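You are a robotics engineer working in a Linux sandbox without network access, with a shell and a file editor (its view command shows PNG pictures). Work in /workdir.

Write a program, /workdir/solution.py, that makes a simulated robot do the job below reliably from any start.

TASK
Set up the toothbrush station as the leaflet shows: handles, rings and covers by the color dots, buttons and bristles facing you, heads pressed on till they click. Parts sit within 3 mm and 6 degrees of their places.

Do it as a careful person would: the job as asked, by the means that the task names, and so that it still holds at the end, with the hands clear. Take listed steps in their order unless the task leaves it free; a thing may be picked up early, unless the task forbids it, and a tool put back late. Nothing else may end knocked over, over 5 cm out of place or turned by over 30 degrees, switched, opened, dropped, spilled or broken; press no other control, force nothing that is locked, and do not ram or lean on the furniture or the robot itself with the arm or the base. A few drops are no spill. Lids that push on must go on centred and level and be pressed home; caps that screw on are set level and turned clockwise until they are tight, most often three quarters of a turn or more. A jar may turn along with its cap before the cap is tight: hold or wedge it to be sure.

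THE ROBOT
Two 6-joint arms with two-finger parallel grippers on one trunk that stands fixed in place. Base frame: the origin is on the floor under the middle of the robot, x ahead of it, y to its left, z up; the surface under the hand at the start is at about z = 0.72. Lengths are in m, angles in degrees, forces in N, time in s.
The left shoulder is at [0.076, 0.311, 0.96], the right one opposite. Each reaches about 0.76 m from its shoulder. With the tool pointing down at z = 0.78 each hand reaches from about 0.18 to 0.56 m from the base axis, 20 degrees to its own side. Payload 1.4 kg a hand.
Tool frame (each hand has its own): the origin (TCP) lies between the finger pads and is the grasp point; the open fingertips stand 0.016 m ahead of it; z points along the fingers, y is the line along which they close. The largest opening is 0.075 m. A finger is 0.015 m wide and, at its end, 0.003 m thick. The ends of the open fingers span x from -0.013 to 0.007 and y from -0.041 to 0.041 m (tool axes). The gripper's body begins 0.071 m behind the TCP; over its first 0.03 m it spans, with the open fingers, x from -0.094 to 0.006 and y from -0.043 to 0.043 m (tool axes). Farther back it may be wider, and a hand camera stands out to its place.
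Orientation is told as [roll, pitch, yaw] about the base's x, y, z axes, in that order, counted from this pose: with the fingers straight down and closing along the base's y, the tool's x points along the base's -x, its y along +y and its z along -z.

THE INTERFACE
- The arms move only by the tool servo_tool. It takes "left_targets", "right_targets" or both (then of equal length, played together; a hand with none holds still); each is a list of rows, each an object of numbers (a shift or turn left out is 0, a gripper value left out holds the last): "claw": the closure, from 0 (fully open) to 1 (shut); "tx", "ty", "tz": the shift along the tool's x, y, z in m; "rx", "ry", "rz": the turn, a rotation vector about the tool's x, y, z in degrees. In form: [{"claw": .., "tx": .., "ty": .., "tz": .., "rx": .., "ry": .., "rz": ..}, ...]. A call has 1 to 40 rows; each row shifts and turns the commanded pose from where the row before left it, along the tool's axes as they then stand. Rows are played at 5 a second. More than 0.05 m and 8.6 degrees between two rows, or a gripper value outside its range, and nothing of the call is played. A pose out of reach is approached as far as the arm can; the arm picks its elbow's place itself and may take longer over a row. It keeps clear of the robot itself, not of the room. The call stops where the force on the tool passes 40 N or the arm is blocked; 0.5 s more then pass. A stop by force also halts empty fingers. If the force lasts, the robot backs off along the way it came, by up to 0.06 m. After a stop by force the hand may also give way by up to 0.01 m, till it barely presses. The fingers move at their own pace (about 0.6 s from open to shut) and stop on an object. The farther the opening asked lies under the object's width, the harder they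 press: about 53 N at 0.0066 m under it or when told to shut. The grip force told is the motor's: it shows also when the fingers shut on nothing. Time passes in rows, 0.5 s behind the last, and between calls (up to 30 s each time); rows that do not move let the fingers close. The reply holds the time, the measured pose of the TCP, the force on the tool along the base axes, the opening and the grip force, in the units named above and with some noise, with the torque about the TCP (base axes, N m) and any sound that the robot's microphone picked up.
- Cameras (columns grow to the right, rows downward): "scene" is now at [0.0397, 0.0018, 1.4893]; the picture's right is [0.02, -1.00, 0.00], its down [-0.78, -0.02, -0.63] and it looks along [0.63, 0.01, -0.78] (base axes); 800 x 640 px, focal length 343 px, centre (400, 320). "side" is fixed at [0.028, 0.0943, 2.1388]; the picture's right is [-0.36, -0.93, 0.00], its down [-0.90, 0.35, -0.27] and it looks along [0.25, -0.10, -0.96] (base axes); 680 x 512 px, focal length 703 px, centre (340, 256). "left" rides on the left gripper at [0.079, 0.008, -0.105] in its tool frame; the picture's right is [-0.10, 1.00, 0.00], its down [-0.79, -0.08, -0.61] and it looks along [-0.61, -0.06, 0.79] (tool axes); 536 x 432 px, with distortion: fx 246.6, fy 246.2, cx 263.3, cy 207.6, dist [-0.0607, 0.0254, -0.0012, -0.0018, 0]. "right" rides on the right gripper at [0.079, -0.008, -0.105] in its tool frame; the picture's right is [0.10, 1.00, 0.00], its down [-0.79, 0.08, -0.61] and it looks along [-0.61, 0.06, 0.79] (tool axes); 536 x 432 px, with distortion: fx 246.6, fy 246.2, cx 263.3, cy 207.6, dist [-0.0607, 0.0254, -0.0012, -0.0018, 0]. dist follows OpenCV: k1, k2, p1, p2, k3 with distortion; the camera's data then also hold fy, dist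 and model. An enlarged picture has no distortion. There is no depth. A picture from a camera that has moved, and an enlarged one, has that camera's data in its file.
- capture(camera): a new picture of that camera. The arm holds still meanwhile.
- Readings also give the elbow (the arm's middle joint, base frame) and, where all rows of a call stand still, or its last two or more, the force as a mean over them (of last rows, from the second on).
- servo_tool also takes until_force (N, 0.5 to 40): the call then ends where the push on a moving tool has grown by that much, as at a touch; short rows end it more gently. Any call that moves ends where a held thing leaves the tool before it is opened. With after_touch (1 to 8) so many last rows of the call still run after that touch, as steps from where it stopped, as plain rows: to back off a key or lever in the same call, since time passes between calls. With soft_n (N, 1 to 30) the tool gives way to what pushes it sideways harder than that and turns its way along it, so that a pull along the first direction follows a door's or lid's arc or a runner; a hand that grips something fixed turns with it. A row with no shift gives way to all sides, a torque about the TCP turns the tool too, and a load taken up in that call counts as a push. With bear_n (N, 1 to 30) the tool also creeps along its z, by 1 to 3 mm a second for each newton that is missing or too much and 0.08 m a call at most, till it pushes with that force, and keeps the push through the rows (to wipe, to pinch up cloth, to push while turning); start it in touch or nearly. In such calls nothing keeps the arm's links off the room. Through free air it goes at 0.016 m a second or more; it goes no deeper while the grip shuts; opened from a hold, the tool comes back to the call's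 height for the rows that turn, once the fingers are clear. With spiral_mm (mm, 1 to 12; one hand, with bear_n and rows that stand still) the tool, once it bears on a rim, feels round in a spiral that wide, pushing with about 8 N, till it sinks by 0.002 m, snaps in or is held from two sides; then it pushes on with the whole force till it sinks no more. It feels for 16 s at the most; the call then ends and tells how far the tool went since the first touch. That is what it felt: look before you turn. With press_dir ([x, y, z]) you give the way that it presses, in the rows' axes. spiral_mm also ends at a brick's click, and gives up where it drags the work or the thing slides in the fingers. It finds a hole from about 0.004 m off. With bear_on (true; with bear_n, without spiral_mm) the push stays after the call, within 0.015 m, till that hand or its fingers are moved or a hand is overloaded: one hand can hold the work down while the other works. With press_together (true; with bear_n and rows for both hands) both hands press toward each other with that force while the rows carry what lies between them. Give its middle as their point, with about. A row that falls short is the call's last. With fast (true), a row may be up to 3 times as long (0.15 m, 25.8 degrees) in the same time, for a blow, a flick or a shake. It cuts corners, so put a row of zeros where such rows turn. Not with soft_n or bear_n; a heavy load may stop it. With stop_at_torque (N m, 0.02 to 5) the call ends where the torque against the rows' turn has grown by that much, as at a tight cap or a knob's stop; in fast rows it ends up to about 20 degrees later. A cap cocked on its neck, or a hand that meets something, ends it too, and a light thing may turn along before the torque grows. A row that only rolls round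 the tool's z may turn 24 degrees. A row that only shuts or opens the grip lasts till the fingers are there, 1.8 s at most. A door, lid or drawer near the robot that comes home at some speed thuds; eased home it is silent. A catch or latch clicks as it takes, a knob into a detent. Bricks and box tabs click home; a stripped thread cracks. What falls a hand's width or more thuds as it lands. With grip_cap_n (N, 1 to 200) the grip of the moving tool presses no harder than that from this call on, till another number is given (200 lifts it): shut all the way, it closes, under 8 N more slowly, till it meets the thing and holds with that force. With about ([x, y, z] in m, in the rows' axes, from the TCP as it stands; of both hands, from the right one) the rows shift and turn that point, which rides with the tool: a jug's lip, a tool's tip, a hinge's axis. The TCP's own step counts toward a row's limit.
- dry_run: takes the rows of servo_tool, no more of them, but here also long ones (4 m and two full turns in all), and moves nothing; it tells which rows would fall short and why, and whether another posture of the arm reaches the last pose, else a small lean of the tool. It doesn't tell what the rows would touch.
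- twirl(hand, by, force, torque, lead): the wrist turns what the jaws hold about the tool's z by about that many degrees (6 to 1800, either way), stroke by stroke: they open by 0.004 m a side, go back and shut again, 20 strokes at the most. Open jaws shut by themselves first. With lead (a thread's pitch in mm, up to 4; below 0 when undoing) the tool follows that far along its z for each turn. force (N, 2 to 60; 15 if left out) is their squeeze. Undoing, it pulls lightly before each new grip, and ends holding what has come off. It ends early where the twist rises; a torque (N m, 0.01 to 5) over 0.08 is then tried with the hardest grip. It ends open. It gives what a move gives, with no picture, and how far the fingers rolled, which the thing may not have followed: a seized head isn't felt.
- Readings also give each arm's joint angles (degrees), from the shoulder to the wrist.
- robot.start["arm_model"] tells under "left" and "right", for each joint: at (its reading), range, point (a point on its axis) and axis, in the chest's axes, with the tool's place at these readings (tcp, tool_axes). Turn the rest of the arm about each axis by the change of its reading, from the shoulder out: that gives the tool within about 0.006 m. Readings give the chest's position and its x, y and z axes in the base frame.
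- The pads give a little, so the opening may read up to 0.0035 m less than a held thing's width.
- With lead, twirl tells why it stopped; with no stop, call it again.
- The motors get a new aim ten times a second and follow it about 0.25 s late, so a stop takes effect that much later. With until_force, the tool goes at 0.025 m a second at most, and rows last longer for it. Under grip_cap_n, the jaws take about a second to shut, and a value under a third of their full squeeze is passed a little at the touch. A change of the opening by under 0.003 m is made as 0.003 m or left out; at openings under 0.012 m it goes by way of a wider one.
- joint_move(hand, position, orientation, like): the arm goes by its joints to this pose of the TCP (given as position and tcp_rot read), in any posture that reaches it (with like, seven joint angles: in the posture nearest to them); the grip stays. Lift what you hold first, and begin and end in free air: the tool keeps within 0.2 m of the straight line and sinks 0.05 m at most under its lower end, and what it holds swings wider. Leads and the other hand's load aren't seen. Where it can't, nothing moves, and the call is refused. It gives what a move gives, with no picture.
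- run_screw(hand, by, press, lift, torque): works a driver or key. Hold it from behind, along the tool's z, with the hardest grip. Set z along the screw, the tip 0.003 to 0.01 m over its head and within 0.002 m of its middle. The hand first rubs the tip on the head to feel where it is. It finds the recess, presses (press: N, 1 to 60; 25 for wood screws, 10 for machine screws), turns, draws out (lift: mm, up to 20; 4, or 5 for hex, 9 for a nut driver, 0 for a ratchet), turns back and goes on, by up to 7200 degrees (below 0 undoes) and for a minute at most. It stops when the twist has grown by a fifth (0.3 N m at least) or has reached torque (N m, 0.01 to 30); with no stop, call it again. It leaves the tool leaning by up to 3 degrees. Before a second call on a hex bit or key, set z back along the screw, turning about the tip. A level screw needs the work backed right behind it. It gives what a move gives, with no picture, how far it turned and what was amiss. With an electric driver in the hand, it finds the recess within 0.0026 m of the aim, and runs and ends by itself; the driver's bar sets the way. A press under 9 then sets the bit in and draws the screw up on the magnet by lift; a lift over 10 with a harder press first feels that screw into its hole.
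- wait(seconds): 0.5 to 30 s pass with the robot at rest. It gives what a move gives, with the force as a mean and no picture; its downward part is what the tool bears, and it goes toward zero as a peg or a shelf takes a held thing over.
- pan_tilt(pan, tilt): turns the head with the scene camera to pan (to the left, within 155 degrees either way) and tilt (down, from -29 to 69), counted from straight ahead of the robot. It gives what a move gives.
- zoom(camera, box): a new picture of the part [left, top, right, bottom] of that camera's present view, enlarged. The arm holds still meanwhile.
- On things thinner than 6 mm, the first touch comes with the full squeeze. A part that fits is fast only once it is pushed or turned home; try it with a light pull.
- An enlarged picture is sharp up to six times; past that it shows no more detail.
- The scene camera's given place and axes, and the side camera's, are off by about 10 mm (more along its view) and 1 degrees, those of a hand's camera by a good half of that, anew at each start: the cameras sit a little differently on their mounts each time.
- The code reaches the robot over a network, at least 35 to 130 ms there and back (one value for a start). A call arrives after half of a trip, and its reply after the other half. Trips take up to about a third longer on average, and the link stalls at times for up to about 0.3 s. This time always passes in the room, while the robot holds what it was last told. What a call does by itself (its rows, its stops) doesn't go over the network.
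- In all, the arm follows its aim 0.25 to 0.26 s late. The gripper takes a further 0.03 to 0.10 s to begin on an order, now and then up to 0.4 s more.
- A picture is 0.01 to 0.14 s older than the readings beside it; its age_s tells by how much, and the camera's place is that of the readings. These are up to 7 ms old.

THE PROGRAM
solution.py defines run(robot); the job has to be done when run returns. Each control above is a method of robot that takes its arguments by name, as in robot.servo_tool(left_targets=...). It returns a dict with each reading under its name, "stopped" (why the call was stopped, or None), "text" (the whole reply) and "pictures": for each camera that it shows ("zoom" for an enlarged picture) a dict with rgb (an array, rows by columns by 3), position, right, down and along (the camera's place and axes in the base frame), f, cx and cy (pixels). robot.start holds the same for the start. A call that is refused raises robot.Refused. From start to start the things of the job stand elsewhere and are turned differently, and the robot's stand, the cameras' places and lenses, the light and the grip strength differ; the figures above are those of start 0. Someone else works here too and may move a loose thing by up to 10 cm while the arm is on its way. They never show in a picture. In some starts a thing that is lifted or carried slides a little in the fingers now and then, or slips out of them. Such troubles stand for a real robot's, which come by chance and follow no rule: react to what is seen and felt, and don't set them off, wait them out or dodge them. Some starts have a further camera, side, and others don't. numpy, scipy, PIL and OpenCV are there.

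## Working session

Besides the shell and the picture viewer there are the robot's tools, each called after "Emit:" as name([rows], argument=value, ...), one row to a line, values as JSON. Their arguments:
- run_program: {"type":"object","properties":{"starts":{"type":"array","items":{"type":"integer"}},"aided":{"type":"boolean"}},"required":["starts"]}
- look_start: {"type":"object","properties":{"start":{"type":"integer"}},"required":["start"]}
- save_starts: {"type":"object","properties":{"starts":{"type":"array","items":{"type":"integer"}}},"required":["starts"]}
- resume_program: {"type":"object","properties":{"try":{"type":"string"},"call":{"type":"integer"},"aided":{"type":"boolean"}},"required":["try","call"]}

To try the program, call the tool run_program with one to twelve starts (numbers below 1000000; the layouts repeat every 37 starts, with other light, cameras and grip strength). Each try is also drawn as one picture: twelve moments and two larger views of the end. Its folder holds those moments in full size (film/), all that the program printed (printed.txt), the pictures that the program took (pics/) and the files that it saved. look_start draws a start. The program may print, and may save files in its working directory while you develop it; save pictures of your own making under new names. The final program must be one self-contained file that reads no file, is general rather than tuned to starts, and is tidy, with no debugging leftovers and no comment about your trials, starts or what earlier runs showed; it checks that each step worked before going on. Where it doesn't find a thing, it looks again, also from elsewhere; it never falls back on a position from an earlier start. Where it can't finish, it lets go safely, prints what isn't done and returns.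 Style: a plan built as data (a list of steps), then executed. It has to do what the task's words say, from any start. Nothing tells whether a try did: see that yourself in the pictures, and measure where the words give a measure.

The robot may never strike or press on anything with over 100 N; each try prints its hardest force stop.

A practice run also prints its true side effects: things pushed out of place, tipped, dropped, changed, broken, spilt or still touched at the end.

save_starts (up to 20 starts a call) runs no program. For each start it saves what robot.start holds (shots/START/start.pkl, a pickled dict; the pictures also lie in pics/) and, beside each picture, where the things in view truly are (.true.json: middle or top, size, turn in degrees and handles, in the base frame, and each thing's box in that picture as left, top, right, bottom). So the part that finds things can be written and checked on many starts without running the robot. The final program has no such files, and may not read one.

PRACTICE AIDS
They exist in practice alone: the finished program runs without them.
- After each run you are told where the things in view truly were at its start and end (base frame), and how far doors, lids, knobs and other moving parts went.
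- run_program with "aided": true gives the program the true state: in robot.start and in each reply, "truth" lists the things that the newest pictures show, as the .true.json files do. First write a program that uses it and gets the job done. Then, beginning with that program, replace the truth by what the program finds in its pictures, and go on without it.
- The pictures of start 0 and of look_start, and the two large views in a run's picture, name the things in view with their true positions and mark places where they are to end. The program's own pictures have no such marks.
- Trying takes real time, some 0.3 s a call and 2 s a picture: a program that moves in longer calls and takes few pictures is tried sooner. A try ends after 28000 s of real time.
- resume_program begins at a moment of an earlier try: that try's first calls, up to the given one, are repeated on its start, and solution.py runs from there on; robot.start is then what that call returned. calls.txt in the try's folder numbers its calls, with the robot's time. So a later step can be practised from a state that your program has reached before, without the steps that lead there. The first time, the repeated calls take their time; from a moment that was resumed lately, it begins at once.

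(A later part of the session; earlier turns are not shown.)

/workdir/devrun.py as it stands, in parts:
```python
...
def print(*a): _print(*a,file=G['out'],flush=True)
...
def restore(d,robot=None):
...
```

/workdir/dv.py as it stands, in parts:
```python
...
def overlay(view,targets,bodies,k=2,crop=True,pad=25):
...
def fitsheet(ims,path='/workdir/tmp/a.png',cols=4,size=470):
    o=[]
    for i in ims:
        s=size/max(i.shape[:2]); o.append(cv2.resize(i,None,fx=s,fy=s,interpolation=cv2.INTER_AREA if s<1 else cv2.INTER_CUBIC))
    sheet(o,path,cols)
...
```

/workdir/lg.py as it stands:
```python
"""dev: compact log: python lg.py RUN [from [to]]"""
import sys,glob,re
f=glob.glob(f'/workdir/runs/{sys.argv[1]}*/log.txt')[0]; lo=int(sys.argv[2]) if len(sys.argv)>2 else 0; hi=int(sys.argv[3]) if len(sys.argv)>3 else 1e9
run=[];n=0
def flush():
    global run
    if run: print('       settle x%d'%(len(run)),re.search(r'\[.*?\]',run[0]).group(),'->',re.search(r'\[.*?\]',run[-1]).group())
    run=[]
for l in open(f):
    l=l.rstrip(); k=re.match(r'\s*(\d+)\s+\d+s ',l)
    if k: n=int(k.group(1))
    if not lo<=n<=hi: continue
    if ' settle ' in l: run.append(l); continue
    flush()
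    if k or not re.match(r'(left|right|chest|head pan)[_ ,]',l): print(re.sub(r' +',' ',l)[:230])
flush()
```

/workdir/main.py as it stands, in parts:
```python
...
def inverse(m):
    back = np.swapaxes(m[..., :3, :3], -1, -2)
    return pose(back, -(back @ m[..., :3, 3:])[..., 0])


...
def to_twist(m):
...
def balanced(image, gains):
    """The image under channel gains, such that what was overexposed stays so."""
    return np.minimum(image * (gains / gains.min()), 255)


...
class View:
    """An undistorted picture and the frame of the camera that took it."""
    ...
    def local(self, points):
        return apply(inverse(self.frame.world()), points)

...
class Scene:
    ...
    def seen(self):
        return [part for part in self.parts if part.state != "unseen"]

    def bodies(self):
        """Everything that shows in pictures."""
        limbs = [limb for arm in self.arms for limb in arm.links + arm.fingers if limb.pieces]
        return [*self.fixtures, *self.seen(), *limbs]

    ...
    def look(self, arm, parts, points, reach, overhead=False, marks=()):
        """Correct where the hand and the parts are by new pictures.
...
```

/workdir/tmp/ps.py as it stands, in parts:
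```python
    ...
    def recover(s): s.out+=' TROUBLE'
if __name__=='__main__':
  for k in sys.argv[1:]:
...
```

```bash
cd /workdir && cat src/70_grasps.py src/55_routes.py
```

```text
# ---------------------------------------------------------------- choosing grasps

PITCHES = np.r_[-170:50:10, 50:90:5, 90:181:10]
AROUND = np.arange(0, 360, 15)
FINGERTIP = FINGER[0, 0]
SPARE_OPENING = 14.0
LIFT, FIRST_LOOK, TIGHTEST = 36.0, 10.0, 2.0
DETOUR = 14.0           # the cost of putting something down and taking it again
STEEPEST_PRESS = 36.0
SPOTS = [(x, y * side) for y in (462, 540) for x in (0, -75, 75) for side in (1, -1)]


def beyond(value, scale):
    """A cost that sets in softly where a value turns positive."""
    return (np.maximum(value, 0) / scale) ** 2


@dataclass
class Place:
    """Where a part can be put: its "home" in a hole or on a stack of parts, or aside on the table."""

    local: np.ndarray
    stack: tuple = ()
    manner: str = "home"        # else "upright" or "lying"
    crowding: float = 0.0

    def host(self):
        return self.stack[0] if self.stack else None

    def pose(self):
        return self.host().world() @ self.local if self.stack else self.local

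    def frames(self, kind):
        """The ways to turn a part there."""
        if self.manner != "lying":
            return self.pose() @ turn(Z, AROUND)
        lying = turn(Z, AROUND - AROUND % 30) @ turn(Y, 90) @ turn(Z, 12 * AROUND)
        return shift(z=kind.solids[0].half[0]) @ self.pose() @ lying @ shift(z=-kind.height / 2)

    def detours(self, part, sides):
        """The cost of what is left to do, for each side that the part is held from and each frame."""
        if self.manner == "lying":
            return 2 * DETOUR + self.crowding + abs(wrap(AROUND)) / 15 + np.zeros((len(sides), 1))
        off = abs(wrap(AROUND - sides[:, None], part.kind.period or 15))
        if self.manner == "upright":
            return np.full(off.shape, DETOUR + self.crowding + 12 * (part.sort == "head"))
        return np.where(off < 1, 0, np.inf if part.sort == "floss" else DETOUR + off / 20)


@dataclass
class Grasp:
    arm: Arm
    hold: np.ndarray        # the tool's pose in the part's frame
    opening: float
    cost: float
    tools: np.ndarray       # poses that the hand goes through, taking the part and putting it


def spots_for(scene, part):
    """Free places on the table."""
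    others = [solid for thing in scene.seen() if thing.state != "held" for solid in thing.placed_solids()]
    places = []
    for x, y in SPOTS:
        room = min(solid.distance(np.array([x, y, MAT_Z])) for solid in others + scene.table.solids[1:])
        for manner in ("upright", "lying")[:1 + (part.sort != "ring")] * int(room > 45):
            places.append(Place(shift(x, y, TABLE_Z), (), manner, 1 + beyond(130 - room, 40)))
    return places


def standoff(part, holds):
    """How far back along the fingers the hand is clear of the part."""
    balls = np.vstack([solid.balls() for solid in part.solids])
    x, _, z = np.moveaxis(apply(inverse(holds), balls[:, :3]), -1, 0)
    return FINGERTIP + 8 - ((z - balls[:, 3]) * (abs(x + 8) < 22 + balls[:, 3])).min(-1)


def manners_for(part, arm):
    """Tool poses on a part from one side, their costs for each side, and the opening for each side."""
    kind = part.kind
    pitch, height, bite = np.array(list(product(PITCHES, kind.holds, kind.bites)), float).T
    manners = shift(z=height) @ aimed(0, pitch) @ shift(x=3, z=bite - FINGERTIP)
    costs = 0.06 * abs(height - kind.holds[0]) + 0.4 * (kind.bites[0] - bite)
    costs[clearance([(manners, arm.link_bunches[6])], kind.solids) < 5] = np.inf
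    costs = costs[:, None] + np.where(AROUND % kind.flats == 0, 0, np.inf)
    if part.sort == "handle":
        costs[np.outer((BUTTONS[0] < height) & (height < BUTTONS[1]), abs(wrap(AROUND, 180)) > 45)] = np.inf
    widths = np.ptp(turn(Z, AROUND)[:, :3, 1] @ np.vstack([piece.points for piece in part.pieces]).T, axis=1)
    return manners, costs, widths + SPARE_OPENING


def pitch_of(holds):
    return np.degrees(np.arctan2(-holds[..., 2, 0], -holds[..., 2, 2]))


def can_press(holds):
    return angle_between(holds[..., :3, 2], -Z) < STEEPEST_PRESS


def setting_costs(arm, part, holds):
    """How badly each hold suits setting the part in: its foot has to show, and a head be pressed."""
    eye, foot = (holds @ arm.camera.local)[..., :3, 3], inverse(holds @ arm.camera.local)[..., :3, 3]
    costs = (((pitch_of(holds) - part.kind.pitch) / 25) ** 2).clip(0, 6)
    costs += beyond(angle_between(foot, Z) - 28, 5) + beyond(35 - angle_between(eye, Z), 4)
    return costs + DETOUR * (part.sort == "head") * ~can_press(holds)


def posture_costs(arm, tools):
    joints = arm.joints_for(tools)
    margin = joint_margin(joints)
    costs = beyond(22 - margin, 9) + beyond(62 - joints[..., 2], 6) + (joints[..., 4:] - (90, 0)) ** 2 @ (1e-4, 1e-4)
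    return joints, np.where(margin > 4, costs, np.inf)


def taking(tools, backs):
    """Poses that the hand passes to take a part: at it, coming in, and having lifted it."""
    return [tools, tools @ shift(z=-0.5 * backs), tools @ shift(z=-backs - FIRST_LOOK), shift(z=LIFT) @ tools]


def putting(kind, tools, backs):
    return [tools, tools @ shift(z=-0.5 * backs), tools @ shift(z=-backs), shift(z=kind.hover) @ tools]


def passage_costs(arm, passage, openings, obstacles, costs):
    """Adds to the costs what it costs to have the hand at the poses of each passage."""
    costs = costs + np.where(passage[0][..., 2, 2] < 0.3, 0.0, np.inf)
    open_ = np.isfinite(costs)
    openings = np.broadcast_to(openings, costs.shape)[open_]
    postures, own = zip(*(posture_costs(arm, tools[open_]) for tools in passage))
    own = own[0] + 0.2 * sum(own[1:])
    for joints in postures:
        live = np.isfinite(own)
        if live.any():
            gaps = arm.gaps(joints[live], obstacles, openings[live])
            own[live] += np.where(gaps > TIGHTEST, (12 / np.maximum(gaps, TIGHTEST)) ** 2, np.inf)
    costs[open_] += own
    return costs


def choose_grasp(scene, part, places, ignored=(), added=()):
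    """The best way to take a part for one of the places, as if some parts were gone or solids added."""
    best = Grasp(None, None, 0, np.inf, None)
    for arm in scene.arms if places else ():
        manners, costs, openings = manners_for(part, arm)
        holds, backs = turn(Z, AROUND) @ manners[:, None], standoff(part, manners)[:, None]
        obstacles = [*scene.obstacles(arm, [*part.chain(), *ignored]), *added]
        picking = passage_costs(arm, taking(part.world() @ holds, backs), openings, obstacles, costs)
        for place in places:
            before = picking[:, :, None] + place.detours(part, AROUND)
            if place.manner == "home":
                before += setting_costs(arm, part, manners)[:, None, None]
            sides, costs = before.argmin(1), before.min(1)
            tools = place.frames(part.kind) @ manners[:, None]
            costs = passage_costs(arm, putting(part.kind, tools, backs), openings[sides],
                                  scene.obstacles(arm, [part, *place.stack, *ignored]), np.where(costs < best.cost, costs, np.inf))
            manner, frame = np.unravel_index(np.argmin(costs), costs.shape)
            if costs[manner, frame] < best.cost:
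                hold, side = holds[manner, sides[manner, frame]], sides[manner, frame]
                passed = np.array(taking(part.world() @ hold, backs[manner, 0]) + putting(part.kind, tools[manner, frame], backs[manner, 0]))
                best = Grasp(arm, hold, openings[side], costs[manner, frame], passed)
    return best


def choose_put(scene, arm, places, home):
    """The best place for the part in the hand, and the part's pose relative to that place.

    Of spots aside, that one is best from where the part gets to its home most easily.
    """
    part, options = arm.held, []
    hold = inverse(part.local)
    side = np.degrees(np.arctan2(-hold[0, 1], hold[1, 1]))
    for place in places:
        poses = place.frames(part.kind) @ turn(Z, -side * (place.manner == "lying"))
        costs = place.detours(part, np.zeros(1))[0] + (place.manner == "home") * setting_costs(arm, part, hold)
        costs = passage_costs(arm, putting(part.kind, poses @ hold, standoff(part, hold)), arm.opening + SPARE_OPENING,
                              scene.obstacles(arm, [part, *place.stack]), costs)
        options.append((costs.min(), place, inverse(place.pose()) @ poses[np.argmin(costs)]))
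    options.sort(key=lambda option: option[0])
    if home is None or options[0][1] is home:
        return options[0]

    def with_sequel(option):
        cost, place, turned = option
        there = Part(part.sort, part.colour)
        there.local = place.pose() @ turned
        return cost + min(choose_grasp(scene, there, [home], [part]).cost, 2 * DETOUR)
    return min([option for option in options if option[1] is not home][:5], key=with_sequel)


def find_blocker(scene, part, places, grasp, spared):
    """A loose part that had better be moved out of the way first, if there is one."""
    movable = [other for other in scene.parts if other.movable() and other is not part and other not in spared]
    if grasp.cost < DETOUR or not movable:
        return None
    freed = choose_grasp(scene, part, places, movable)
    if freed.cost + DETOUR * 0.6 >= grasp.cost:
        return None
    joints = freed.arm.joints_for(freed.tools)
    return min(movable, key=lambda other: freed.arm.gaps(joints, other.placed_solids(), freed.opening).min())


def would_be_hemmed_in(scene, part, home):
    """Whether a part would be much harder to take once the brushes stand."""
    if part.state != "loose" or abs(part.middle()[1]) > 200:
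        return False
    top = KINDS["cover"].seat + KINDS["cover"].height - HOLE_DEPTH
    brushes = [rod(13, 0, top).moved(shift(BRUSH_ROW, y)) for y in BRUSH_PLACES]
    gone = [other for other in scene.parts if other.sort in ("handle", "ring", "head", "cover")]
    return choose_grasp(scene, part, [home], gone, brushes).cost > DETOUR


# ---------------------------------------------------------------- routes

def joint_line(start, end, step=6.0):
    return np.linspace(start, end, 2 + int(span(start, end) / step))


def tool_line(arm, start, end, step=3.0):
    """Postures that carry the tool straight from one pose to another."""
    twist = to_twist(inverse(start) @ end)
    count = 2 + int((norm(twist[:3]) + 2 * norm(twist[3:])) / step)
    return arm.joints_for(np.array([start @ from_twist(twist * share) for share in np.linspace(0, 1, count)]))


def paced(path, gaps, top_speed=45.0):
    """One posture a row along a finely divided path: slow near things and at the ends."""
    steps = span(path[1:], path[:-1]) + 1e-9
    gone = np.r_[0, np.cumsum(steps)]
    speed = np.clip(4 + 1.2 * gaps, 5, top_speed)
    speed[[0, -1]] = np.minimum(speed[[0, -1]], (8, 4))
    speed = np.sqrt((speed[:, None] ** 2 + 16 * abs(gone[:, None] - gone)).min(0))
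    rows = np.r_[0, np.cumsum(steps * 2 / (speed[1:] + speed[:-1]))]
    at = np.linspace(0, rows[-1], int(rows[-1]) + 2)[1:]
    return np.array([np.interp(at, rows, column) for column in path.T]).T


def clear_stretches(starts, ends, is_clear):
    """Each straight line between postures as far as it is clear, and whether that is all of it."""
    lines = [joint_line(start, end) for start, end in zip(starts, ends)]
    flags = np.split(is_clear(np.vstack(lines)), np.cumsum([len(line) for line in lines])[:-1])
    return [line[:np.argmin(np.r_[clear, False])] for line, clear in zip(lines, flags)], np.array([clear.all() for clear in flags])


def branch_out(arm, tree, is_clear, random, count=40):
    """Add ways to a tree of ways: from their tips mostly upward and back along the fingers."""
    ways = [tree[index] for index in random.integers(len(tree), size=count)]
    tips = np.array([way[-1] for way in ways])
    up, back = random.uniform(0, 1, (2, count)) ** 2 * 160
    aside = random.normal(0, 1, (2, count)) * random.uniform(0, 70, count)
    targets = arm.joints_for(shift(*aside, up) @ arm.tool_at(tips) @ shift(z=-back))
    targets = np.where(np.isnan(targets), tips, targets) + random.normal(0, 12, (count, 6)) * (random.uniform(size=(count, 1)) < 0.3)
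    stretches, _ = clear_stretches(tips, np.clip(targets, JOINT_RANGE[:, 0] + 3, JOINT_RANGE[:, 1] - 3), is_clear)
    new = [way + [stretch[-2]] for way, stretch in zip(ways, stretches) if len(stretch) > 4]
    tree += new
    return new


def shortened(way, is_clear):
    """The shortest clear path through some of the corners of a way and the middles of its legs."""
    nodes = np.vstack([way[0], *(np.linspace(a, b, 3)[1:] for a, b in zip(way, way[1:]))])
    first, second = np.triu_indices(len(nodes), 1)
    usable = clear_stretches(nodes[first], nodes[second], is_clear)[1] | (second - first == 1)
    costs = np.zeros((len(nodes), len(nodes)))
    costs[first, second] = usable * (span(nodes[first], nodes[second]) + 40)
    previous, stops = dijkstra(costs, indices=0, return_predecessors=True)[1], [len(nodes) - 1]
    while stops[0]:
        stops.insert(0, previous[stops[0]])
    return np.vstack([joint_line(nodes[a], nodes[b]) for a, b in zip(stops, stops[1:])])


def find_route(arm, goal, gaps, wanted, rounds, random):
    """A finely divided path to a posture that keeps the wanted gap, or None.

    gaps rates postures.  Near its ends the path may be as tight as they are.
    """
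    ends = np.array([arm.joints, goal])
    end_gaps = gaps(ends)

    def is_clear(postures):
        away = span(postures[:, None], ends)
        return gaps(postures) >= np.minimum(wanted, (end_gaps - 1.5 + 0.12 * np.maximum(away - 20, 0)).min(1))

    if is_clear(joint_line(*ends)).all():
        return joint_line(*ends)
    trees = [[[end]] for end in ends]
    for _ in range(rounds):
        forth, back = (branch_out(arm, tree, is_clear, random) + tree[:1] for tree in trees)
        pairs = [(a, trees[1][index]) for a in forth for index in random.integers(len(trees[1]), size=1)]
        pairs += [(min(trees[0], key=lambda a: span(a[-1], b[-1])), b) for b in back]
        _, joined = clear_stretches([a[-1] for a, _ in pairs], [b[-1] for _, b in pairs], is_clear)
        ways = [np.array(a + b[::-1]) for (a, b), clear in zip(pairs, joined) if clear]
        if ways:
            return shortened(min(ways, key=lambda way: span(way[1:], way[:-1]).sum()), is_clear)
    return None
```

```bash
cd /workdir && for s in 0 5 7; do echo "== $s"; grep -E "TROUBLE|SURVEY|placed|EVENT|cpu [0-9]+ mem" runs/017_start$s/log.txt | sed -E 's/ +/ /g' | cut -c1-170 | awk '{k=$0; sub(/^ ?[0-9]+ [0-9]+s/,"",k); if(k!=p) print; p=k}' | grep -v "snap" | head -48; done
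```

```text
== 0
 82 105s placed green handle [1.0 -0.4 0.1 -0.1 -0.3 -0.3]
 125 163s placed yellow handle [0.5 0.5 -0.0 -0.0 -0.0 0.4]
 162 212s placed pink handle [0.4 -0.1 0.0 0.0 -0.3 2.2]
 201 264s placed blue handle [1.4 0.7 -0.1 0.1 -0.4 2.1]
 238 307s placed green ring [-0.2 1.2 -0.4 -0.1 0.2 75.6]
 270 345s placed yellow ring [0.4 -0.1 -0.6 0.1 0.2 -44.4]
 300 377s placed blue ring [0.8 -0.4 -1.1 0.1 -0.1 -14.7]
 338 419s placed pink ring [0.3 0.4 -1.2 -0.1 0.2 47.1]
 374 465s placed blue head [0.2 -0.0 -1.7 1.2 1.0 2.5]
 413 515s placed yellow head [-0.8 -0.2 0.3 -0.4 0.5 -2.5]
 457 566s placed green head [0.1 0.2 0.3 1.2 1.1 0.5]
 498 619s placed pink head [0.5 0.3 -0.9 -0.5 0.6 -2.7]
 535 666s placed pink cover [0.5 -0.4 0.3 -0.2 0.4 -89.8]
 574 715s placed blue cover [0.4 0.8 0.8 0.1 0.6 59.1]
 608 760s placed green cover [-0.2 -0.6 0.2 1.4 -1.7 -76.2]
 644 804s placed yellow cover [0.6 0.2 0.5 0.2 0.4 59.1]
 699 863s placed floss [0.4 0.2 0.2 0.2 1.6 179.4]
 740 918s placed tube [0.4 0.5 1.0 -3.5 0.1 179.9]
 764 955s TROUBLE the cup doesn't show in the hand
 800 1005s TROUBLE the cup isn't between the fingers
 804 1016s SURVEY cup at [ -78. -537. -18.] tilt 0
 839 1062s placed cup [0.0 0.2 0.0 0.1 0.4 89.7]
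 871 1107s placed timer [0.0 0.0 -0.0 -0.0 -0.0 59.7]
cpu 75 mem 190
== 5
 69 104s SURVEY floss gone from [ -3. 539. -17.] at [ 25. 574. -17.] tilt 0
 69 104s TROUBLE there is no way to take the timer
 120 152s placed green handle [1.0 0.4 0.2 0.1 -0.4 0.1]
 158 206s placed yellow handle [1.0 -0.1 0.1 -0.1 -0.5 -0.4]
 201 267s placed pink handle [1.2 -0.5 0.1 -0.1 -0.4 -6.1]
 240 319s placed pink handle [1.0 0.6 0.1 -0.0 -0.5 0.0]
 276 367s placed blue handle [1.4 0.6 0.1 0.1 -0.4 3.4]
 312 410s placed green ring [-0.1 0.1 -0.6 0.1 -0.0 75.8]
 351 455s placed yellow ring [-0.1 -0.4 -0.5 0.1 -0.0 -59.8]
 390 498s placed pink ring [0.1 0.2 -0.6 -0.1 -0.0 44.2]
 422 537s placed blue ring [0.9 -0.5 -1.5 -0.1 -0.2 -16.5]
 461 583s placed blue head [-0.4 -0.3 -0.5 0.7 0.5 0.5]
 505 638s placed yellow head [-0.7 -0.3 0.1 -0.9 0.9 -0.9]
 546 685s placed pink head [-0.5 -0.3 0.8 -1.1 0.5 -0.5]
 587 737s placed green head [-0.8 -0.1 0.4 0.9 0.5 -0.4]
 626 786s placed pink cover [-0.5 -1.3 -0.7 0.3 0.3 0.8]
 661 834s placed blue cover [-0.0 1.2 0.5 0.6 0.9 120.8]
 696 875s placed yellow cover [0.3 0.2 0.1 0.1 0.3 61.0]
 728 917s placed green cover [0.6 -0.4 -0.1 0.5 0.6 -75.1]
 735 924s SURVEY floss UNSEEN
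 735 924s TROUBLE the floss isn't where it was
 738 928s SURVEY floss UNSEEN
 742 932s SURVEY cup gone from [170. 37. -7.] at [162. 40. -6.] tilt 0; floss UNSEEN; timer gone from [230. -96. -11.] at [225. -99. -10.] tilt 40
 744 936s SURVEY cup gone from [162. 40. -6.] at [169. 38. -6.] tilt 0; floss UNSEEN
 746 939s SURVEY floss UNSEEN
 751 952s SURVEY cup gone from [169. 38. -6.] at [162. 36. -6.] tilt 0; floss UNSEEN; timer gone from [225. -99. -10.] UNSEEN
 753 955s SURVEY floss UNSEEN; timer gone from [225. -99. -10.] UNSEEN
 755 958s SURVEY floss UNSEEN
 757 964s SURVEY cup gone from [162. 36. -6.] at [173. 45. -10.] tilt 89; floss UNSEEN; timer gone from [225. -99. -10.] at [229. -92. -12.] tilt 48
 758 968s TROUBLE the floss doesn't show anywhere
 760 968s SURVEY cup gone from [173. 45. -10.] at [169. 37. -7.] tilt 0; floss UNSEEN
 762 968s SURVEY floss UNSEEN
 764 973s SURVEY cup gone from [169. 37. -7.] at [163. 39. -6.] tilt 0; floss UNSEEN; timer gone from [229. -92. -12.] at [223. -96. -9.] tilt 39
 766 976s SURVEY cup gone from [163. 39. -6.] at [169. 39. -6.] tilt 0; floss UNSEEN
 768 980s SURVEY floss UNSEEN
 773 992s SURVEY floss UNSEEN; timer gone from [223. -96. -9.] UNSEEN
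 777 999s SURVEY floss UNSEEN
 779 1004s SURVEY floss UNSEEN; timer gone from [223. -96. -9.] UNSEEN
 780 1009s TROUBLE the floss doesn't show anywhere
 782 1009s SURVEY floss UNSEEN
 786 1014s SURVEY cup gone from [169. 39. -6.] at [163. 39. -6.] tilt 0; floss at [ 10. 554. -17.] tilt 47
 791 1020s SURVEY floss UNSEEN
 791 1020s TROUBLE the floss isn't where it was
 794 1026s SURVEY floss UNSEEN
 804 1041s SURVEY cup gone from [163. 39. -6.] at [169. 35. -6.] tilt 0; floss UNSEEN
 807 1049s SURVEY cup gone from [169. 35. -6.] at [164. 35. -7.] tilt 0; floss UNSEEN
 809 1052s SURVEY floss UNSEEN; timer gone from [223. -96. -9.] UNSEEN
 811 1056s SURVEY floss UNSEEN
== 7
 66 103s TROUBLE there is no way to take the floss
 119 158s placed green handle [0.6 -0.3 0.1 -0.0 -0.1 0.2]
 155 214s placed yellow handle [0.5 0.4 0.1 -0.0 -0.1 1.1]
 215 292s placed pink handle [0.5 -0.5 0.0 0.0 -0.1 -8.0]
 275 357s placed pink handle [0.2 -0.1 0.0 -0.2 -0.3 -0.6]
 326 423s placed blue handle [1.2 0.6 0.2 0.0 -0.5 0.6]
 366 472s placed green ring [0.0 0.3 -1.2 0.1 0.1 61.1]
 402 514s placed yellow ring [0.0 -0.2 -0.5 -0.0 -0.0 -44.6]
 447 567s placed pink ring [1.3 0.9 -1.0 0.2 0.2 30.5]
 449 567s SURVEY green cover gone from [110. 295. -14.] at [ 65. 240. -14.] tilt 0
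 481 609s placed blue ring [0.1 -0.3 -0.2 -0.1 -0.1 -30.0]
 522 661s placed yellow head [-1.3 -0.1 1.4 -1.1 0.9 1.2]
 560 711s placed blue head [0.2 -0.4 -2.1 0.3 0.9 1.9]
 602 764s placed green head [-0.5 -0.3 -0.3 -0.7 0.8 0.1]
 644 817s placed pink head [0.5 -0.1 -0.8 -1.0 1.1 -0.1]
 685 869s placed pink cover [1.3 1.0 1.1 0.3 -7.2 1.2]
 725 913s placed pink cover [0.6 -0.9 0.7 -0.0 0.3 -29.8]
 733 925s SURVEY blue cover UNSEEN
 733 925s TROUBLE the blue cover isn't where it was
 736 931s SURVEY blue cover at [ 216. -380. -29.] tilt 94
 741 937s SURVEY blue cover UNSEEN
 741 937s TROUBLE the blue cover isn't where it was
 744 943s SURVEY blue cover at [ 216. -381. -29.] tilt 94
 749 950s SURVEY blue cover UNSEEN
 749 950s TROUBLE the blue cover isn't where it was
 752 955s SURVEY blue cover at [ 216. -381. -29.] tilt 94
 757 961s SURVEY blue cover UNSEEN
 757 961s TROUBLE the blue cover isn't where it was
 760 966s SURVEY blue cover at [ 216. -380. -29.] tilt 94
 765 973s SURVEY blue cover UNSEEN; yellow cover gone from [ 110. -295. -14.] at [ 108. -296. -14.] tilt 0
 765 973s TROUBLE the blue cover isn't where it was
 768 979s SURVEY blue cover at [ 216. -380. -29.] tilt 94
 773 985s SURVEY blue cover UNSEEN
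 773 985s TROUBLE the blue cover isn't where it was
 776 991s SURVEY blue cover at [ 216. -381. -29.] tilt 94
 781 997s SURVEY blue cover UNSEEN
 781 997s TROUBLE the blue cover isn't where it was
 784 1002s SURVEY blue cover at [ 216. -380. -29.] tilt 94
 789 1009s SURVEY blue cover UNSEEN
 789 1009s TROUBLE the blue cover isn't where it was
 792 1014s SURVEY blue cover at [ 216. -381. -29.] tilt 94
 797 1020s SURVEY blue cover UNSEEN
 797 1020s TROUBLE the blue cover isn't where it was
 799 1020s SURVEY blue cover UNSEEN
 830 1059s placed yellow cover [1.1 0.5 0.5 0.1 0.5 59.7]
 832 1059s SURVEY blue cover UNSEEN
 863 1104s placed green cover [-0.3 0.3 0.3 0.0 0.6 -45.3]
 865 1104s SURVEY blue cover at [ 216. -381. -29.] tilt 94
```

```bash
cd /workdir && cat > lk.py <<'EOF'
"""dev: replay looks/surveys: python lk.py RUN cols size n[b] ...   (b: overlay before the fit; r: raw)"""
import sys,glob,pickle,cv2,numpy as np
import devrun; from dv import *
class Run:
    def __init__(s,name):
        s.d=glob.glob(f'/workdir/runs/{name}*')[0]; s.looks=pickle.load(open(s.d+'/looks.pkl','rb'))
    def at(s,n): return min(s.looks,key=lambda l:abs(l['n']-n))
    def load(s,l):
        job=devrun.restore(l['state']); S=job.scene
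        views=[View(balanced(cv2.imread(f'{s.d}/raw/{n:04d}.jpg')[...,::-1],S.gains[c]),f,ctr,S.cameras[c]) for n,c,f,ctr in l['views']]
        return job,S,views
    def redo(s,l,S,views):
        it=iter(views); S.picture=lambda *a,**k: next(it)
        parts=[S.parts[i] for i in l['parts']]
        return S.look(S.arms[l['arm']],parts,None,l['reach'],len(views)>1,[S.parts[i] for i in l['marks']])
if __name__=='__main__':
    R=Run(sys.argv[1]); cols,size=int(sys.argv[2]),int(sys.argv[3]); ims=[]
    for a in sys.argv[4:]:
        l=R.at(int(a.rstrip('brf'))); job,S,views=R.load(l)
        if l['kind']=='look':
            T=[S.parts[i] for i in l['parts']+l['marks']]; b=T[0].local.copy()
            if 'b' not in a: r=R.redo(l,S,views); print(l['n'],T[0],'share %.2f'%r,to_twist(inverse(b)@T[0].local).round(1))
            T=T+[S.station]*('f' in a)
        else: T=S.seen()
        for v in views:
            i=np.clip(v.image,0,255).astype(np.uint8) if 'r' in a else overlay(v,T,S.bodies(),crop='f' not in a,pad=40)
            i=np.ascontiguousarray(i); cv2.putText(i,str(l['n']),(4,24),0,.8,(255,255,0),2); ims.append(i)
    fitsheet(ims,cols=cols,size=size)
EOF
python lg.py 017_start0 741 840 | cut -c1-200 | head -70; python lg.py 017_start1 | tail -8
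```

```text
 742 918s GRASP cup right cost 4.6 pitch 50 side 45 z 42 open 54 cpu 62
 742 918s travel left 28 14.9
 744 925s travel right 28 25.5
 747 930s look cup 0.75/217 | tool [1.3 0.1 -0.3 -0.1 0.1 0.3] cup [1.0 2.0 -0.0 -0.2 -0.0 0.0]
       settle x2 [1.5 -0.4 -0.5 0.1 0.1 0.2] -> [-0.7 -0.5 -0.4 -0.1 -0.3 0.1]
 750 935s look cup 0.55/135 | tool [0.8 0.2 0.5 -0.0 0.1 0.0] cup [-0.6 -0.2 0.3 -0.0 0.0 -0.0]
       settle x2 [-2.3 -2.2 0.3 0.2 -0.3 -0.1] -> [-0.4 -0.5 0.1 0.0 0.0 0.0]
 753 940s gripped cup 38.1 8.5
 755 942s look cup 0.48/129 | tool [0.0 0.0 0.0 0.0 0.0 0.0] cup [0.2 0.6 0.1 0.6 -0.5 -0.0]
 755 942s put cup 3.9 home [-36.0 -93.0 -22.0] -15.0
 755 942s travel right 28 17.0
 758 949s look st 0.99/968 cup 0.33/153 | tool [-0.7 -0.3 -1.3 -0.0 -0.1 0.1] cup [0.1 0.6 0.1 1.0 -0.4 0.0]
       settle x5 [-0.9 0.2 0.2 0.6 -0.2 -0.0] -> [0.1 0.5 -0.2 0.1 0.0 -0.0]
 764 955s look st 0.99/847 cup 0.25/140 | tool [0.4 -0.3 -0.2 0.1 0.0 0.0] cup [-0.1 -0.1 -0.0 -0.0 0.1 -0.0]
 764 955s look st 0.99/847 cup 0.29/141 | tool [0.4 -0.3 -0.2 0.1 0.0 0.0] cup [-0.5 -0.5 0.5 -0.7 0.7 -0.0]
 764 955s TROUBLE the cup doesn't show in the hand
 766 958s put cup 3.9 home [-36.0 -93.0 -22.0] -15.0
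 766 958s travel right 28 17.0
 769 960s look st 0.99/965 cup 0.33/152 | tool [0.1 -0.2 0.1 0.1 0.0 0.0] cup [-0.9 -1.1 0.3 -0.7 0.7 -0.0]
       settle x5 [-0.2 -0.2 0.1 -0.3 0.4 -0.0] -> [-0.0 0.9 0.2 0.3 -0.2 -0.0]
 775 966s look st 0.99/844 cup 0.25/137 | tool [0.0 -0.2 -0.4 0.0 -0.0 0.0] cup [-0.1 -0.0 0.0 0.0 0.0 0.0]
 775 966s look st 0.99/843 cup 0.30/137 | tool [0.0 -0.2 -0.5 0.1 0.0 0.0] cup [-0.3 -0.1 0.3 -0.4 0.6 -0.0]
 775 966s TROUBLE the cup doesn't show in the hand
 777 970s put cup 15.5 upright [-75.0 -540.0 -42.0] -105.0
 777 970s travel right 28 17.7
 779 978s look cup 0.27/128 | tool [0.0 0.0 0.0 0.0 0.0 0.0] cup [0.0 -0.0 0.2 0.5 -0.5 0.0]
 779 978s look cup 0.39/161 | tool [0.0 0.0 0.0 0.0 0.0 0.0] cup [0.4 0.1 -0.5 -0.8 1.2 -0.0]
       settle x3 [0.5 -2.4 -0.1 -0.8 0.3 0.0] -> [0.4 0.3 0.1 -0.3 0.3 0.0]
 781 980s travel right 28 18.0
 791 996s look cup 0.51/213 | tool [1.1 0.3 0.1 -0.0 0.2 0.1] cup [0.0 -0.0 0.0 -0.1 0.1 0.1]
 793 996s GRASP cup right cost 4.6 pitch 50 side 45 z 42 open 54 cpu 68
 794 997s travel right 28 17.7
 797 999s look cup 0.53/217 | tool [-0.1 0.2 0.2 -0.0 0.0 -0.0] cup [-0.1 -1.0 0.0 0.0 -0.0 0.1]
       settle x2 [1.0 -0.3 -0.0 0.1 0.1 -0.1] -> [-0.4 0.2 0.0 0.0 -0.1 -0.0]
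 800 1005s look cup 0.25/136 | tool [0.2 -0.0 0.1 0.0 0.0 -0.0] cup [-0.1 -0.1 0.0 0.0 -0.0 -0.0]
 800 1005s look cup 0.24/137 | tool [0.2 -0.0 0.1 -0.0 0.1 -0.0] cup [-0.1 -0.2 0.0 0.0 -0.0 -0.1]
 800 1005s TROUBLE the cup isn't between the fingers
 801 1010s travel right 28 25.5
 804 1016s SURVEY cup at [ -78. -537. -18.] tilt 0
 804 1016s GRASP cup right cost 4.7 pitch 40 side -60 z 43 open 54 cpu 69
 805 1017s travel right 28 25.3
 808 1022s look cup 0.60/230 | tool [0.9 0.5 -0.4 -0.1 0.1 -0.0] cup [0.6 -2.0 -0.4 -0.1 0.1 -0.0]
       settle x2 [2.0 -0.1 -0.6 -0.0 0.2 -0.0] -> [-0.0 -0.1 -0.4 0.0 -0.3 0.1]
 811 1028s look cup 0.55/217 | tool [0.4 0.3 0.2 0.0 0.0 -0.0] cup [-0.3 -0.2 0.2 0.1 0.1 0.0]
       settle x1 [-0.3 0.1 -0.2 0.0 -0.2 -0.1] -> [-0.3 0.1 -0.2 0.0 -0.2 -0.1]
 813 1031s gripped cup 38.1 10.0
 815 1034s look cup 0.55/204 | tool [0.0 0.0 0.0 0.0 0.0 0.0] cup [0.0 -0.1 0.2 0.0 -0.1 -0.0]
 815 1034s put cup 3.7 home [-36.0 -93.0 -22.0] 90.0
 815 1034s travel right 28 10.6
 818 1040s look st 0.98/972 cup 0.55/232 | tool [-0.2 0.8 -1.1 -0.1 -0.0 -0.1] cup [0.2 -0.2 -0.0 0.1 0.0 -0.0]
       settle x6 [1.4 -1.1 0.3 -0.1 -0.1 -0.0] -> [0.1 0.4 -0.5 -0.0 0.3 0.0]
 825 1048s look st 0.98/825 cup 0.39/173 | tool [0.1 -0.6 0.0 0.1 0.0 0.2] cup [-0.0 0.1 -0.0 0.0 0.0 -0.0]
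       settle x2 [-1.0 0.1 -0.5 0.0 0.3 -0.0] -> [-0.5 0.2 -0.5 0.1 0.1 -0.0]
 828 1049s look st 0.98/826 cup 0.39/175 | tool [0.0 0.4 -0.0 -0.0 0.0 -0.1] cup [-0.0 0.1 -0.0 0.1 0.0 -0.0]
       settle x1 [0.0 0.8 -0.5 0.1 0.1 -0.0] -> [0.0 0.8 -0.5 0.1 0.1 -0.0]
 828 1049s lined up cup [0.9 -0.9 2.6 0.3 0.2 -0.5]
 832 1052s look st 0.99/781 cup 0.60/162 | tool [-0.1 -0.2 -0.1 0.0 -0.1 -0.0] cup [0.2 -0.6 0.1 -0.8 -0.4 0.0]
 832 1052s lowered cup [0.2 0.1 -4.1 0.0 0.2 -0.5]
 833 1056s seated cup [1.2 -1.4 1.0 -0.0 0.2 -0.5] [-0.4, -1.0, 0.0]
 839 1062s look st 0.99/766 cup 0.72/192 | tool [-0.1 -0.9 -0.4 0.1 -0.0 0.2] cup [0.2 -0.0 0.0 0.3 0.2 -0.0]
 839 1062s placed cup [0.0 0.2 0.0 0.1 0.4 89.7]
 truth teal rinse cup 839 [0.372, -0.113, 0.764] 168.0 0
 839 1062s == saved timer
 38 55s travel right 28 40.0
 45 64s camera right [0.1 0.5 7.7 -0.3 0.5 -0.1] [0.97, 0.93, 0.92, 0.99]
 46 64s look st 1.00/1430 mat 0.64/617 | tool [5.1 15.1 1.3 -0.4 -3.8 2.7]
 46 64s travel right 28 40.0
 48 67s look st 1.00/1404 mat 0.98/332 | tool [1.2 -1.5 0.3 0.0 0.1 -0.0]
 48 67s travel right 28 40.0
 50 71s look st 1.00/1278 mat 0.52/702 | tool [-0.6 -0.2 -0.6 0.2 -0.1 -0.1]
cpu 15 mem 171
```

```bash
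cd /workdir && python lk.py 017_start0 3 500 747 764 800 && cat src/50_arm.py
```

```text
747 the cup share 0.74 [ 0.5  1.6  0.1 -0.2 -0.  -0. ]
764 the cup share 0.00 [0. 0. 0. 0. 0. 0.]
800 the cup share 0.00 [0. 0. 0. 0. 0. 0.]
# ---------------------------------------------------------------- one arm

ROW_SHIFT, ROW_TURN, ROWS_PER_CALL = 48.0, 8.2, 40
LEVERS = np.radians([430, 450, 380, 260, 200, 110])     # mm at the hand for a degree of each joint
STIFFNESS = np.radians([80, 80, 80, 10, 10, 10]) * 1000     # N mm per degree

# Friction holds a joint still while its command lies within a band, in degrees.  The band widens
# and sags with the lever of the hand's weight about the joint.
HAND_WEIGHT_AT = np.array([-30, 0, -100])
FRICTION = np.array([0.47, 0.0, 0.78, 0.82, 0.88, 0.76])
FRICTION_PER_LEVER = np.array([0, 3.25, 1.3, 4.3, 4.3, 4.3]) / 1000
SAG_PER_LEVER = np.array([0, 0.5, 0.6, 0.4, 0.4, 0.4]) / 1000

# A one-row pulse of its command moves a joint by a share of what lies somewhat beyond that band.
PULSE_EXTRA = np.array([0.06, 0.12, 0.15, 0.24, 0.3, 0.29])
PULSE_SHARE = np.array([0.44, 0.75, 0.63, 0.46, 0.48, 0.53])
PULSE_SCATTER = np.array([0.16, 0.35, 0.25, 0.11, 0.08, 0.06])

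# What the readings leave out: the base's shift and turn, lasting and passing joint offsets.
ERROR_SIZES = np.array([14, 14, 14, 0.8, 0.8, 1.2] + [0.6, 0.6, 0.6, 3, 3, 3] + [0.25, 0.25, 0.25, 0.5, 0.5, 0.4])
PASSING = slice(12, 18)


def camera_pose(picture):
    axes = np.c_[picture["right"], picture["down"], picture["along"]]
    left, _, right = np.linalg.svd(axes)
    return pose(left @ right, 1000 * np.asarray(picture["position"]))


def tool_reading(reply, name):
    roll, pitch, yaw = reply[name + "_tcp_rot"]
    place = shift(*1000 * np.asarray(reply[name + "_position"]))
    return place @ turn(Z, yaw) @ turn(Y, pitch) @ turn(X, roll) @ FINGERS_DOWN


def span(a, b):
    """Roughly how far the hand travels between two postures."""
    return norm((a - b) * LEVERS)


class Arm:
    """Where an arm truly is, as far as pictures have shown, and how to make it go elsewhere."""

    def __init__(self, robot, name):
        self.robot, self.name, self.side = robot, name, SIDES[name]
        self.base = np.eye(4)
        self.error, self.covariance = np.zeros(len(ERROR_SIZES)), np.diag(ERROR_SIZES ** 2)
        self.lag, self.pulse_lag = np.zeros((2, 6)), np.array([-PULSE_EXTRA, PULSE_EXTRA])
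        self.links = [Frame(pieces=pieces) for pieces in link_pieces()]
        self.tool = self.links[-1]
        self.fingers = [Frame(parent=self.tool, pieces=finger_pieces(side)) for side in (1, -1)]
        self.link_bunches = {link: in_bunches(balls) for link, balls in link_balls(self.side).items()}
        self.finger_bunches = [in_bunches(finger_balls(side)) for side in (1, -1)]
        self.held, self.way_back, self.sounds = None, None, []
        self.command = tool_reading(robot.start, name)
        self.joints = solve_joints(self.side, self.command)
        self.absorb(robot.start)
        self.lens = robot.capture(camera=name)["pictures"][name]
        self.camera = Frame(inverse(self.reading) @ camera_pose(self.lens), self.tool)

    def links_at(self, joints, error=None):
        error = self.error if error is None else error
        base = from_twist(error[:6]) @ self.base
        return [base @ link for link in link_poses(self.side, joints + error[6:12] + error[PASSING])]

    def tool_at(self, joints, error=None):
        return self.links_at(joints, error)[-1]

    def joints_for(self, tool):
        base = from_twist(self.error[:6]) @ self.base
        return solve_joints(self.side, inverse(base) @ tool) - self.error[6:12] - self.error[PASSING]

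    def error_slope(self):
        back = inverse(self.tool_at(self.joints))
        return np.array([to_twist(back @ self.tool_at(self.joints, self.error + step)) * 100
                         for step in np.eye(len(self.error)) / 100]).T

    def refresh(self):
        for frame, link in zip(self.links, self.links_at(self.joints)):
            frame.local = link
        for finger, side in zip(self.fingers, (1, -1)):
            finger.local = shift(y=side * self.opening / 2)
        slope = self.error_slope()
        self.tool.covariance = slope @ self.covariance @ slope.T

    def absorb(self, reply):
        """Take in new readings; the farther the arm went, the less its passing errors are known."""
        self.reply = reply
        self.sounds.append(reply.get("heard") or "")
        self.reading = tool_reading(reply, self.name)
        self.opening = 1000 * reply[self.name + "_grip_width"]
        before, self.joints = self.joints, solve_joints(self.side, self.reading)
        kept = np.ones(len(self.error))
        kept[PASSING] = np.exp(-0.01 - span(before, self.joints) / 500)
        self.error = self.error * kept
        self.covariance = self.covariance * np.outer(kept, kept) + np.diag((1 - kept ** 2) * ERROR_SIZES ** 2)
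        self.refresh()

    def learn(self):
        """Take what a fit has found out about the tool's pose into the arm's errors."""
        slope = self.error_slope()
        before = slope @ self.covariance @ slope.T
        gain = self.covariance @ slope.T @ np.linalg.inv(before)
        for _ in range(3):
            self.error = self.error + gain @ to_twist(inverse(self.tool_at(self.joints)) @ self.tool.local)
        self.covariance = self.covariance - gain @ (before - self.tool.covariance) @ gain.T
        self.refresh()

    def rows_to(self, targets):
        rows, last = [], self.command
        for target in targets:
            step = to_twist(inverse(last) @ target)
            count = int(max(norm(step[:3]) / ROW_SHIFT, norm(step[3:]) / ROW_TURN)) + 1
            stops = [between(last, target, share) for share in np.linspace(0, 1, count + 1)]
            for start, end in zip(stops, stops[1:]):
                values = to_twist(inverse(start) @ end) / (1000, 1000, 1000, 1, 1, 1)
                rows.append((dict(zip(("tx", "ty", "tz", "rx", "ry", "rz"), values.tolist())), end))
            last = target
        return rows

    def play(self, commands, opening=None, **options):
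        """Send a list of joint commands, one for each row."""
        rows = self.rows_to(link_poses(self.side, commands)[-1])
        if opening is not None:
            rows[0][0]["claw"] = float(np.clip(1 - opening / WIDEST, 0, 1))
        calls = -(-len(rows) // ROWS_PER_CALL)
        for indices in np.array_split(np.arange(len(rows)), calls):
            try:
                reply = self.robot.servo_tool(**{self.name + "_targets": [rows[i][0] for i in indices]}, **options)
                self.command = rows[indices[-1]][1]
                self.absorb(reply)
                reasons = [reply["stopped"]] + [reply[key] for key in reply if "out of reach" in key]
            except self.robot.Refused as refusal:
                reasons = [f"refused, {refusal}"]
            if any(reasons):
                self.relax()
                raise Trouble(f"the {self.name} arm stopped: {next(filter(None, reasons))}")

    def relax(self):
        """Command the arm to be where it is."""
        self.command = self.reading
        with suppress(self.robot.Refused):
            self.absorb(self.robot.joint_move(hand=self.name, position=self.reply[self.name + "_position"],
                                              orientation=self.reply[self.name + "_tcp_rot"]))

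    def commanded(self):
        return solve_joints(self.side, self.command)

    def levers(self, joints, point):
        """How far a point of the tool rises for a radian of each joint."""
        tools = link_poses(self.side, joints[..., None, :] + np.eye(7, 6) / 100)[-1]
        heights = apply(tools, point)[..., 2]
        return np.degrees(heights[..., :6] - heights[..., 6:]) * 100

    def band(self, joints):
        """The least and the greatest lead of their commands at which the joints stand still."""
        levers = self.levers(joints, HAND_WEIGHT_AT)
        middle, half = SAG_PER_LEVER * levers, FRICTION + FRICTION_PER_LEVER * abs(levers)
        if self.held is not None:
            centre = apply(self.held.local, Z * self.held.kind.height / 2)
            middle += self.held.kind.weight * self.levers(joints, centre) / STIFFNESS
        return np.array([middle - half + self.lag[0], middle + half + self.lag[1]])

    def neutral(self, joints):
        return joints + self.band(joints).mean(0)

    def rest(self):
        self.play([self.neutral(self.joints)] * 2)

    def grip(self, opening, **options):
        self.play([self.commanded()], opening, **options)

    def follow(self, path, free=False):
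        """Go through postures, one a row, leading each joint by as much as it trails.

        How much that is, is learned from the moves that end in free air.
        """
        steps = np.diff(np.vstack([self.joints, path]), axis=0)
        forward, band = (1 + np.tanh(steps / 0.04)) / 2, self.band(path)
        leading = path + band[0] * (1 - forward) + band[1] * forward
        commands = np.vstack([leading, leading[-1], self.neutral(path[-1])])
        self.play(np.where(steps.any(0), commands, self.commanded()))
        note("data", "follow", self, steps[-4:], leading[-1], path[-1], free)
        sure = free & (abs(steps[-4:].sum(0)) > 1.2)
        for way, moved in enumerate((steps[-1] < -0.1, steps[-1] > 0.1)):
            self.lag[way] += 0.15 * (sure & moved) * np.clip(path[-1] - self.joints, -0.4, 0.4)

    def nudge(self, change):
        """Move some joints by up to a degree, by a pulse of their command."""
        before, chosen, ways = self.joints, change != 0, ((change > 0).astype(int), np.arange(6))
        pulse = before + (self.band(before) + self.pulse_lag)[ways] + change / PULSE_SHARE
        after = self.neutral(before + change)
        self.play(np.where(chosen, [pulse, after, after], self.commanded()))
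        note("data", "nudge", self, before, pulse, change)
        self.pulse_lag[ways] += chosen * np.clip(0.35 * (before + change - self.joints) / PULSE_SHARE, -0.25, 0.25)
        self.pulse_lag = np.clip(self.pulse_lag, -1.5, 1.5)

    def motions(self, local):
        """The twist of a frame on the tool, in its own axes, for a degree of each joint."""
        back = inverse(self.tool_at(self.joints) @ local)
        return np.array([to_twist(back @ moved @ local) * 100 for moved in self.tool_at(self.joints + np.eye(6) / 100)]).T

    def settle(self, local, goal, weights, rounds=6):
        """Bring a frame on the tool to a goal, by nudging the joints that spoil least.

        The weights (6x6) turn the frame's offset from the goal into errors that may be up to 1.
        Returns how many nudges it took.
        """
        for done in range(rounds):
            errors = weights @ to_twist(inverse(goal) @ self.tool.world() @ local)
            slope, options = weights @ self.motions(local), []
            for chosen in product((0, 1), repeat=6):
                columns = slope * chosen
                change = -np.linalg.solve(columns.T @ columns + 0.2 * np.eye(6), columns.T @ errors)
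                left = np.r_[errors + slope @ change, 0.4 * change, (columns * PULSE_SCATTER).ravel()]
                options.append((left @ left + 0.03 * sum(chosen), change))
            expected, change = min(options, key=lambda option: option[0])
            note("settle", errors, change)
            if errors @ errors < max(1, 1.25 * expected):
                return done
            self.nudge(change / max(1, abs(change).max()))
        return rounds

    def sink(self, local, level):
        """Lower a frame on the tool to a level by the shoulder alone, which keeps it on a known arc."""
        for extra in (0.1, 0.4, 0.7):
            missing = (self.tool.world() @ local)[2, 3] - level
            if missing > 1.2:
                change = extra - missing / np.radians(self.levers(self.joints, local[:3, 3])[1])
                self.follow(self.joints + np.outer(np.linspace(0, change, 4)[1:], np.eye(6)[1]))

    def pushing(self, local, force):
        """The command that makes a frame on the tool push along its own -z with a force."""
        return self.neutral(self.joints) - force * np.degrees(self.motions(local)[2]) / STIFFNESS

    def load(self):
        if self.held is not None:
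            return in_bunches(np.vstack([solid.moved(self.held.local).balls() for solid in self.held.solids]))

    def gaps(self, joints, solids, opening=None, load=None):
        """How near the arm, and what it carries (bunches in the tool's frame), come to the solids."""
        links = self.links_at(np.nan_to_num(joints))
        half = np.asarray(self.opening if opening is None else opening) / 2
        placed = [(links[link], bunches) for link, bunches in self.link_bunches.items()]
        placed += [(links[-1] @ shift(y=side * half), bunches) for side, bunches in zip((1, -1), self.finger_bunches)]
        if load is not None:
            placed.append((links[-1], load))
        return clearance(placed, solids)

    def trunk(self):
        """The robot's own body, as this arm has to keep clear of it."""
        solids = [box((-300, 162), (-424, 424), (500, 853), slack=-5), box((-300, 30), (-70, 70), (850, 1600))]
        solids += [rod(62, 850, 1000).moved(shift(62, 300 * side)) for side in (1, -1)]
        return [solid.moved(from_twist(self.error[:6]) @ self.base) for solid in solids]

    def solids(self):
        """The arm as an obstacle for the other one."""
        boxes = [(link, *np.c_[piece.points.min(0), piece.points.max(0)])
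                 for link in self.links for piece in link.pieces]
        boxes += [(self.tool, (-70, 8), (-60, 60), (-62, 16)), (self.tool, (66, 110), (-28, 28), (-142, -98))]
        return [box(xs, ys, zs, slack=-8).moved(link.world()) for link, xs, ys, zs in boxes]
```

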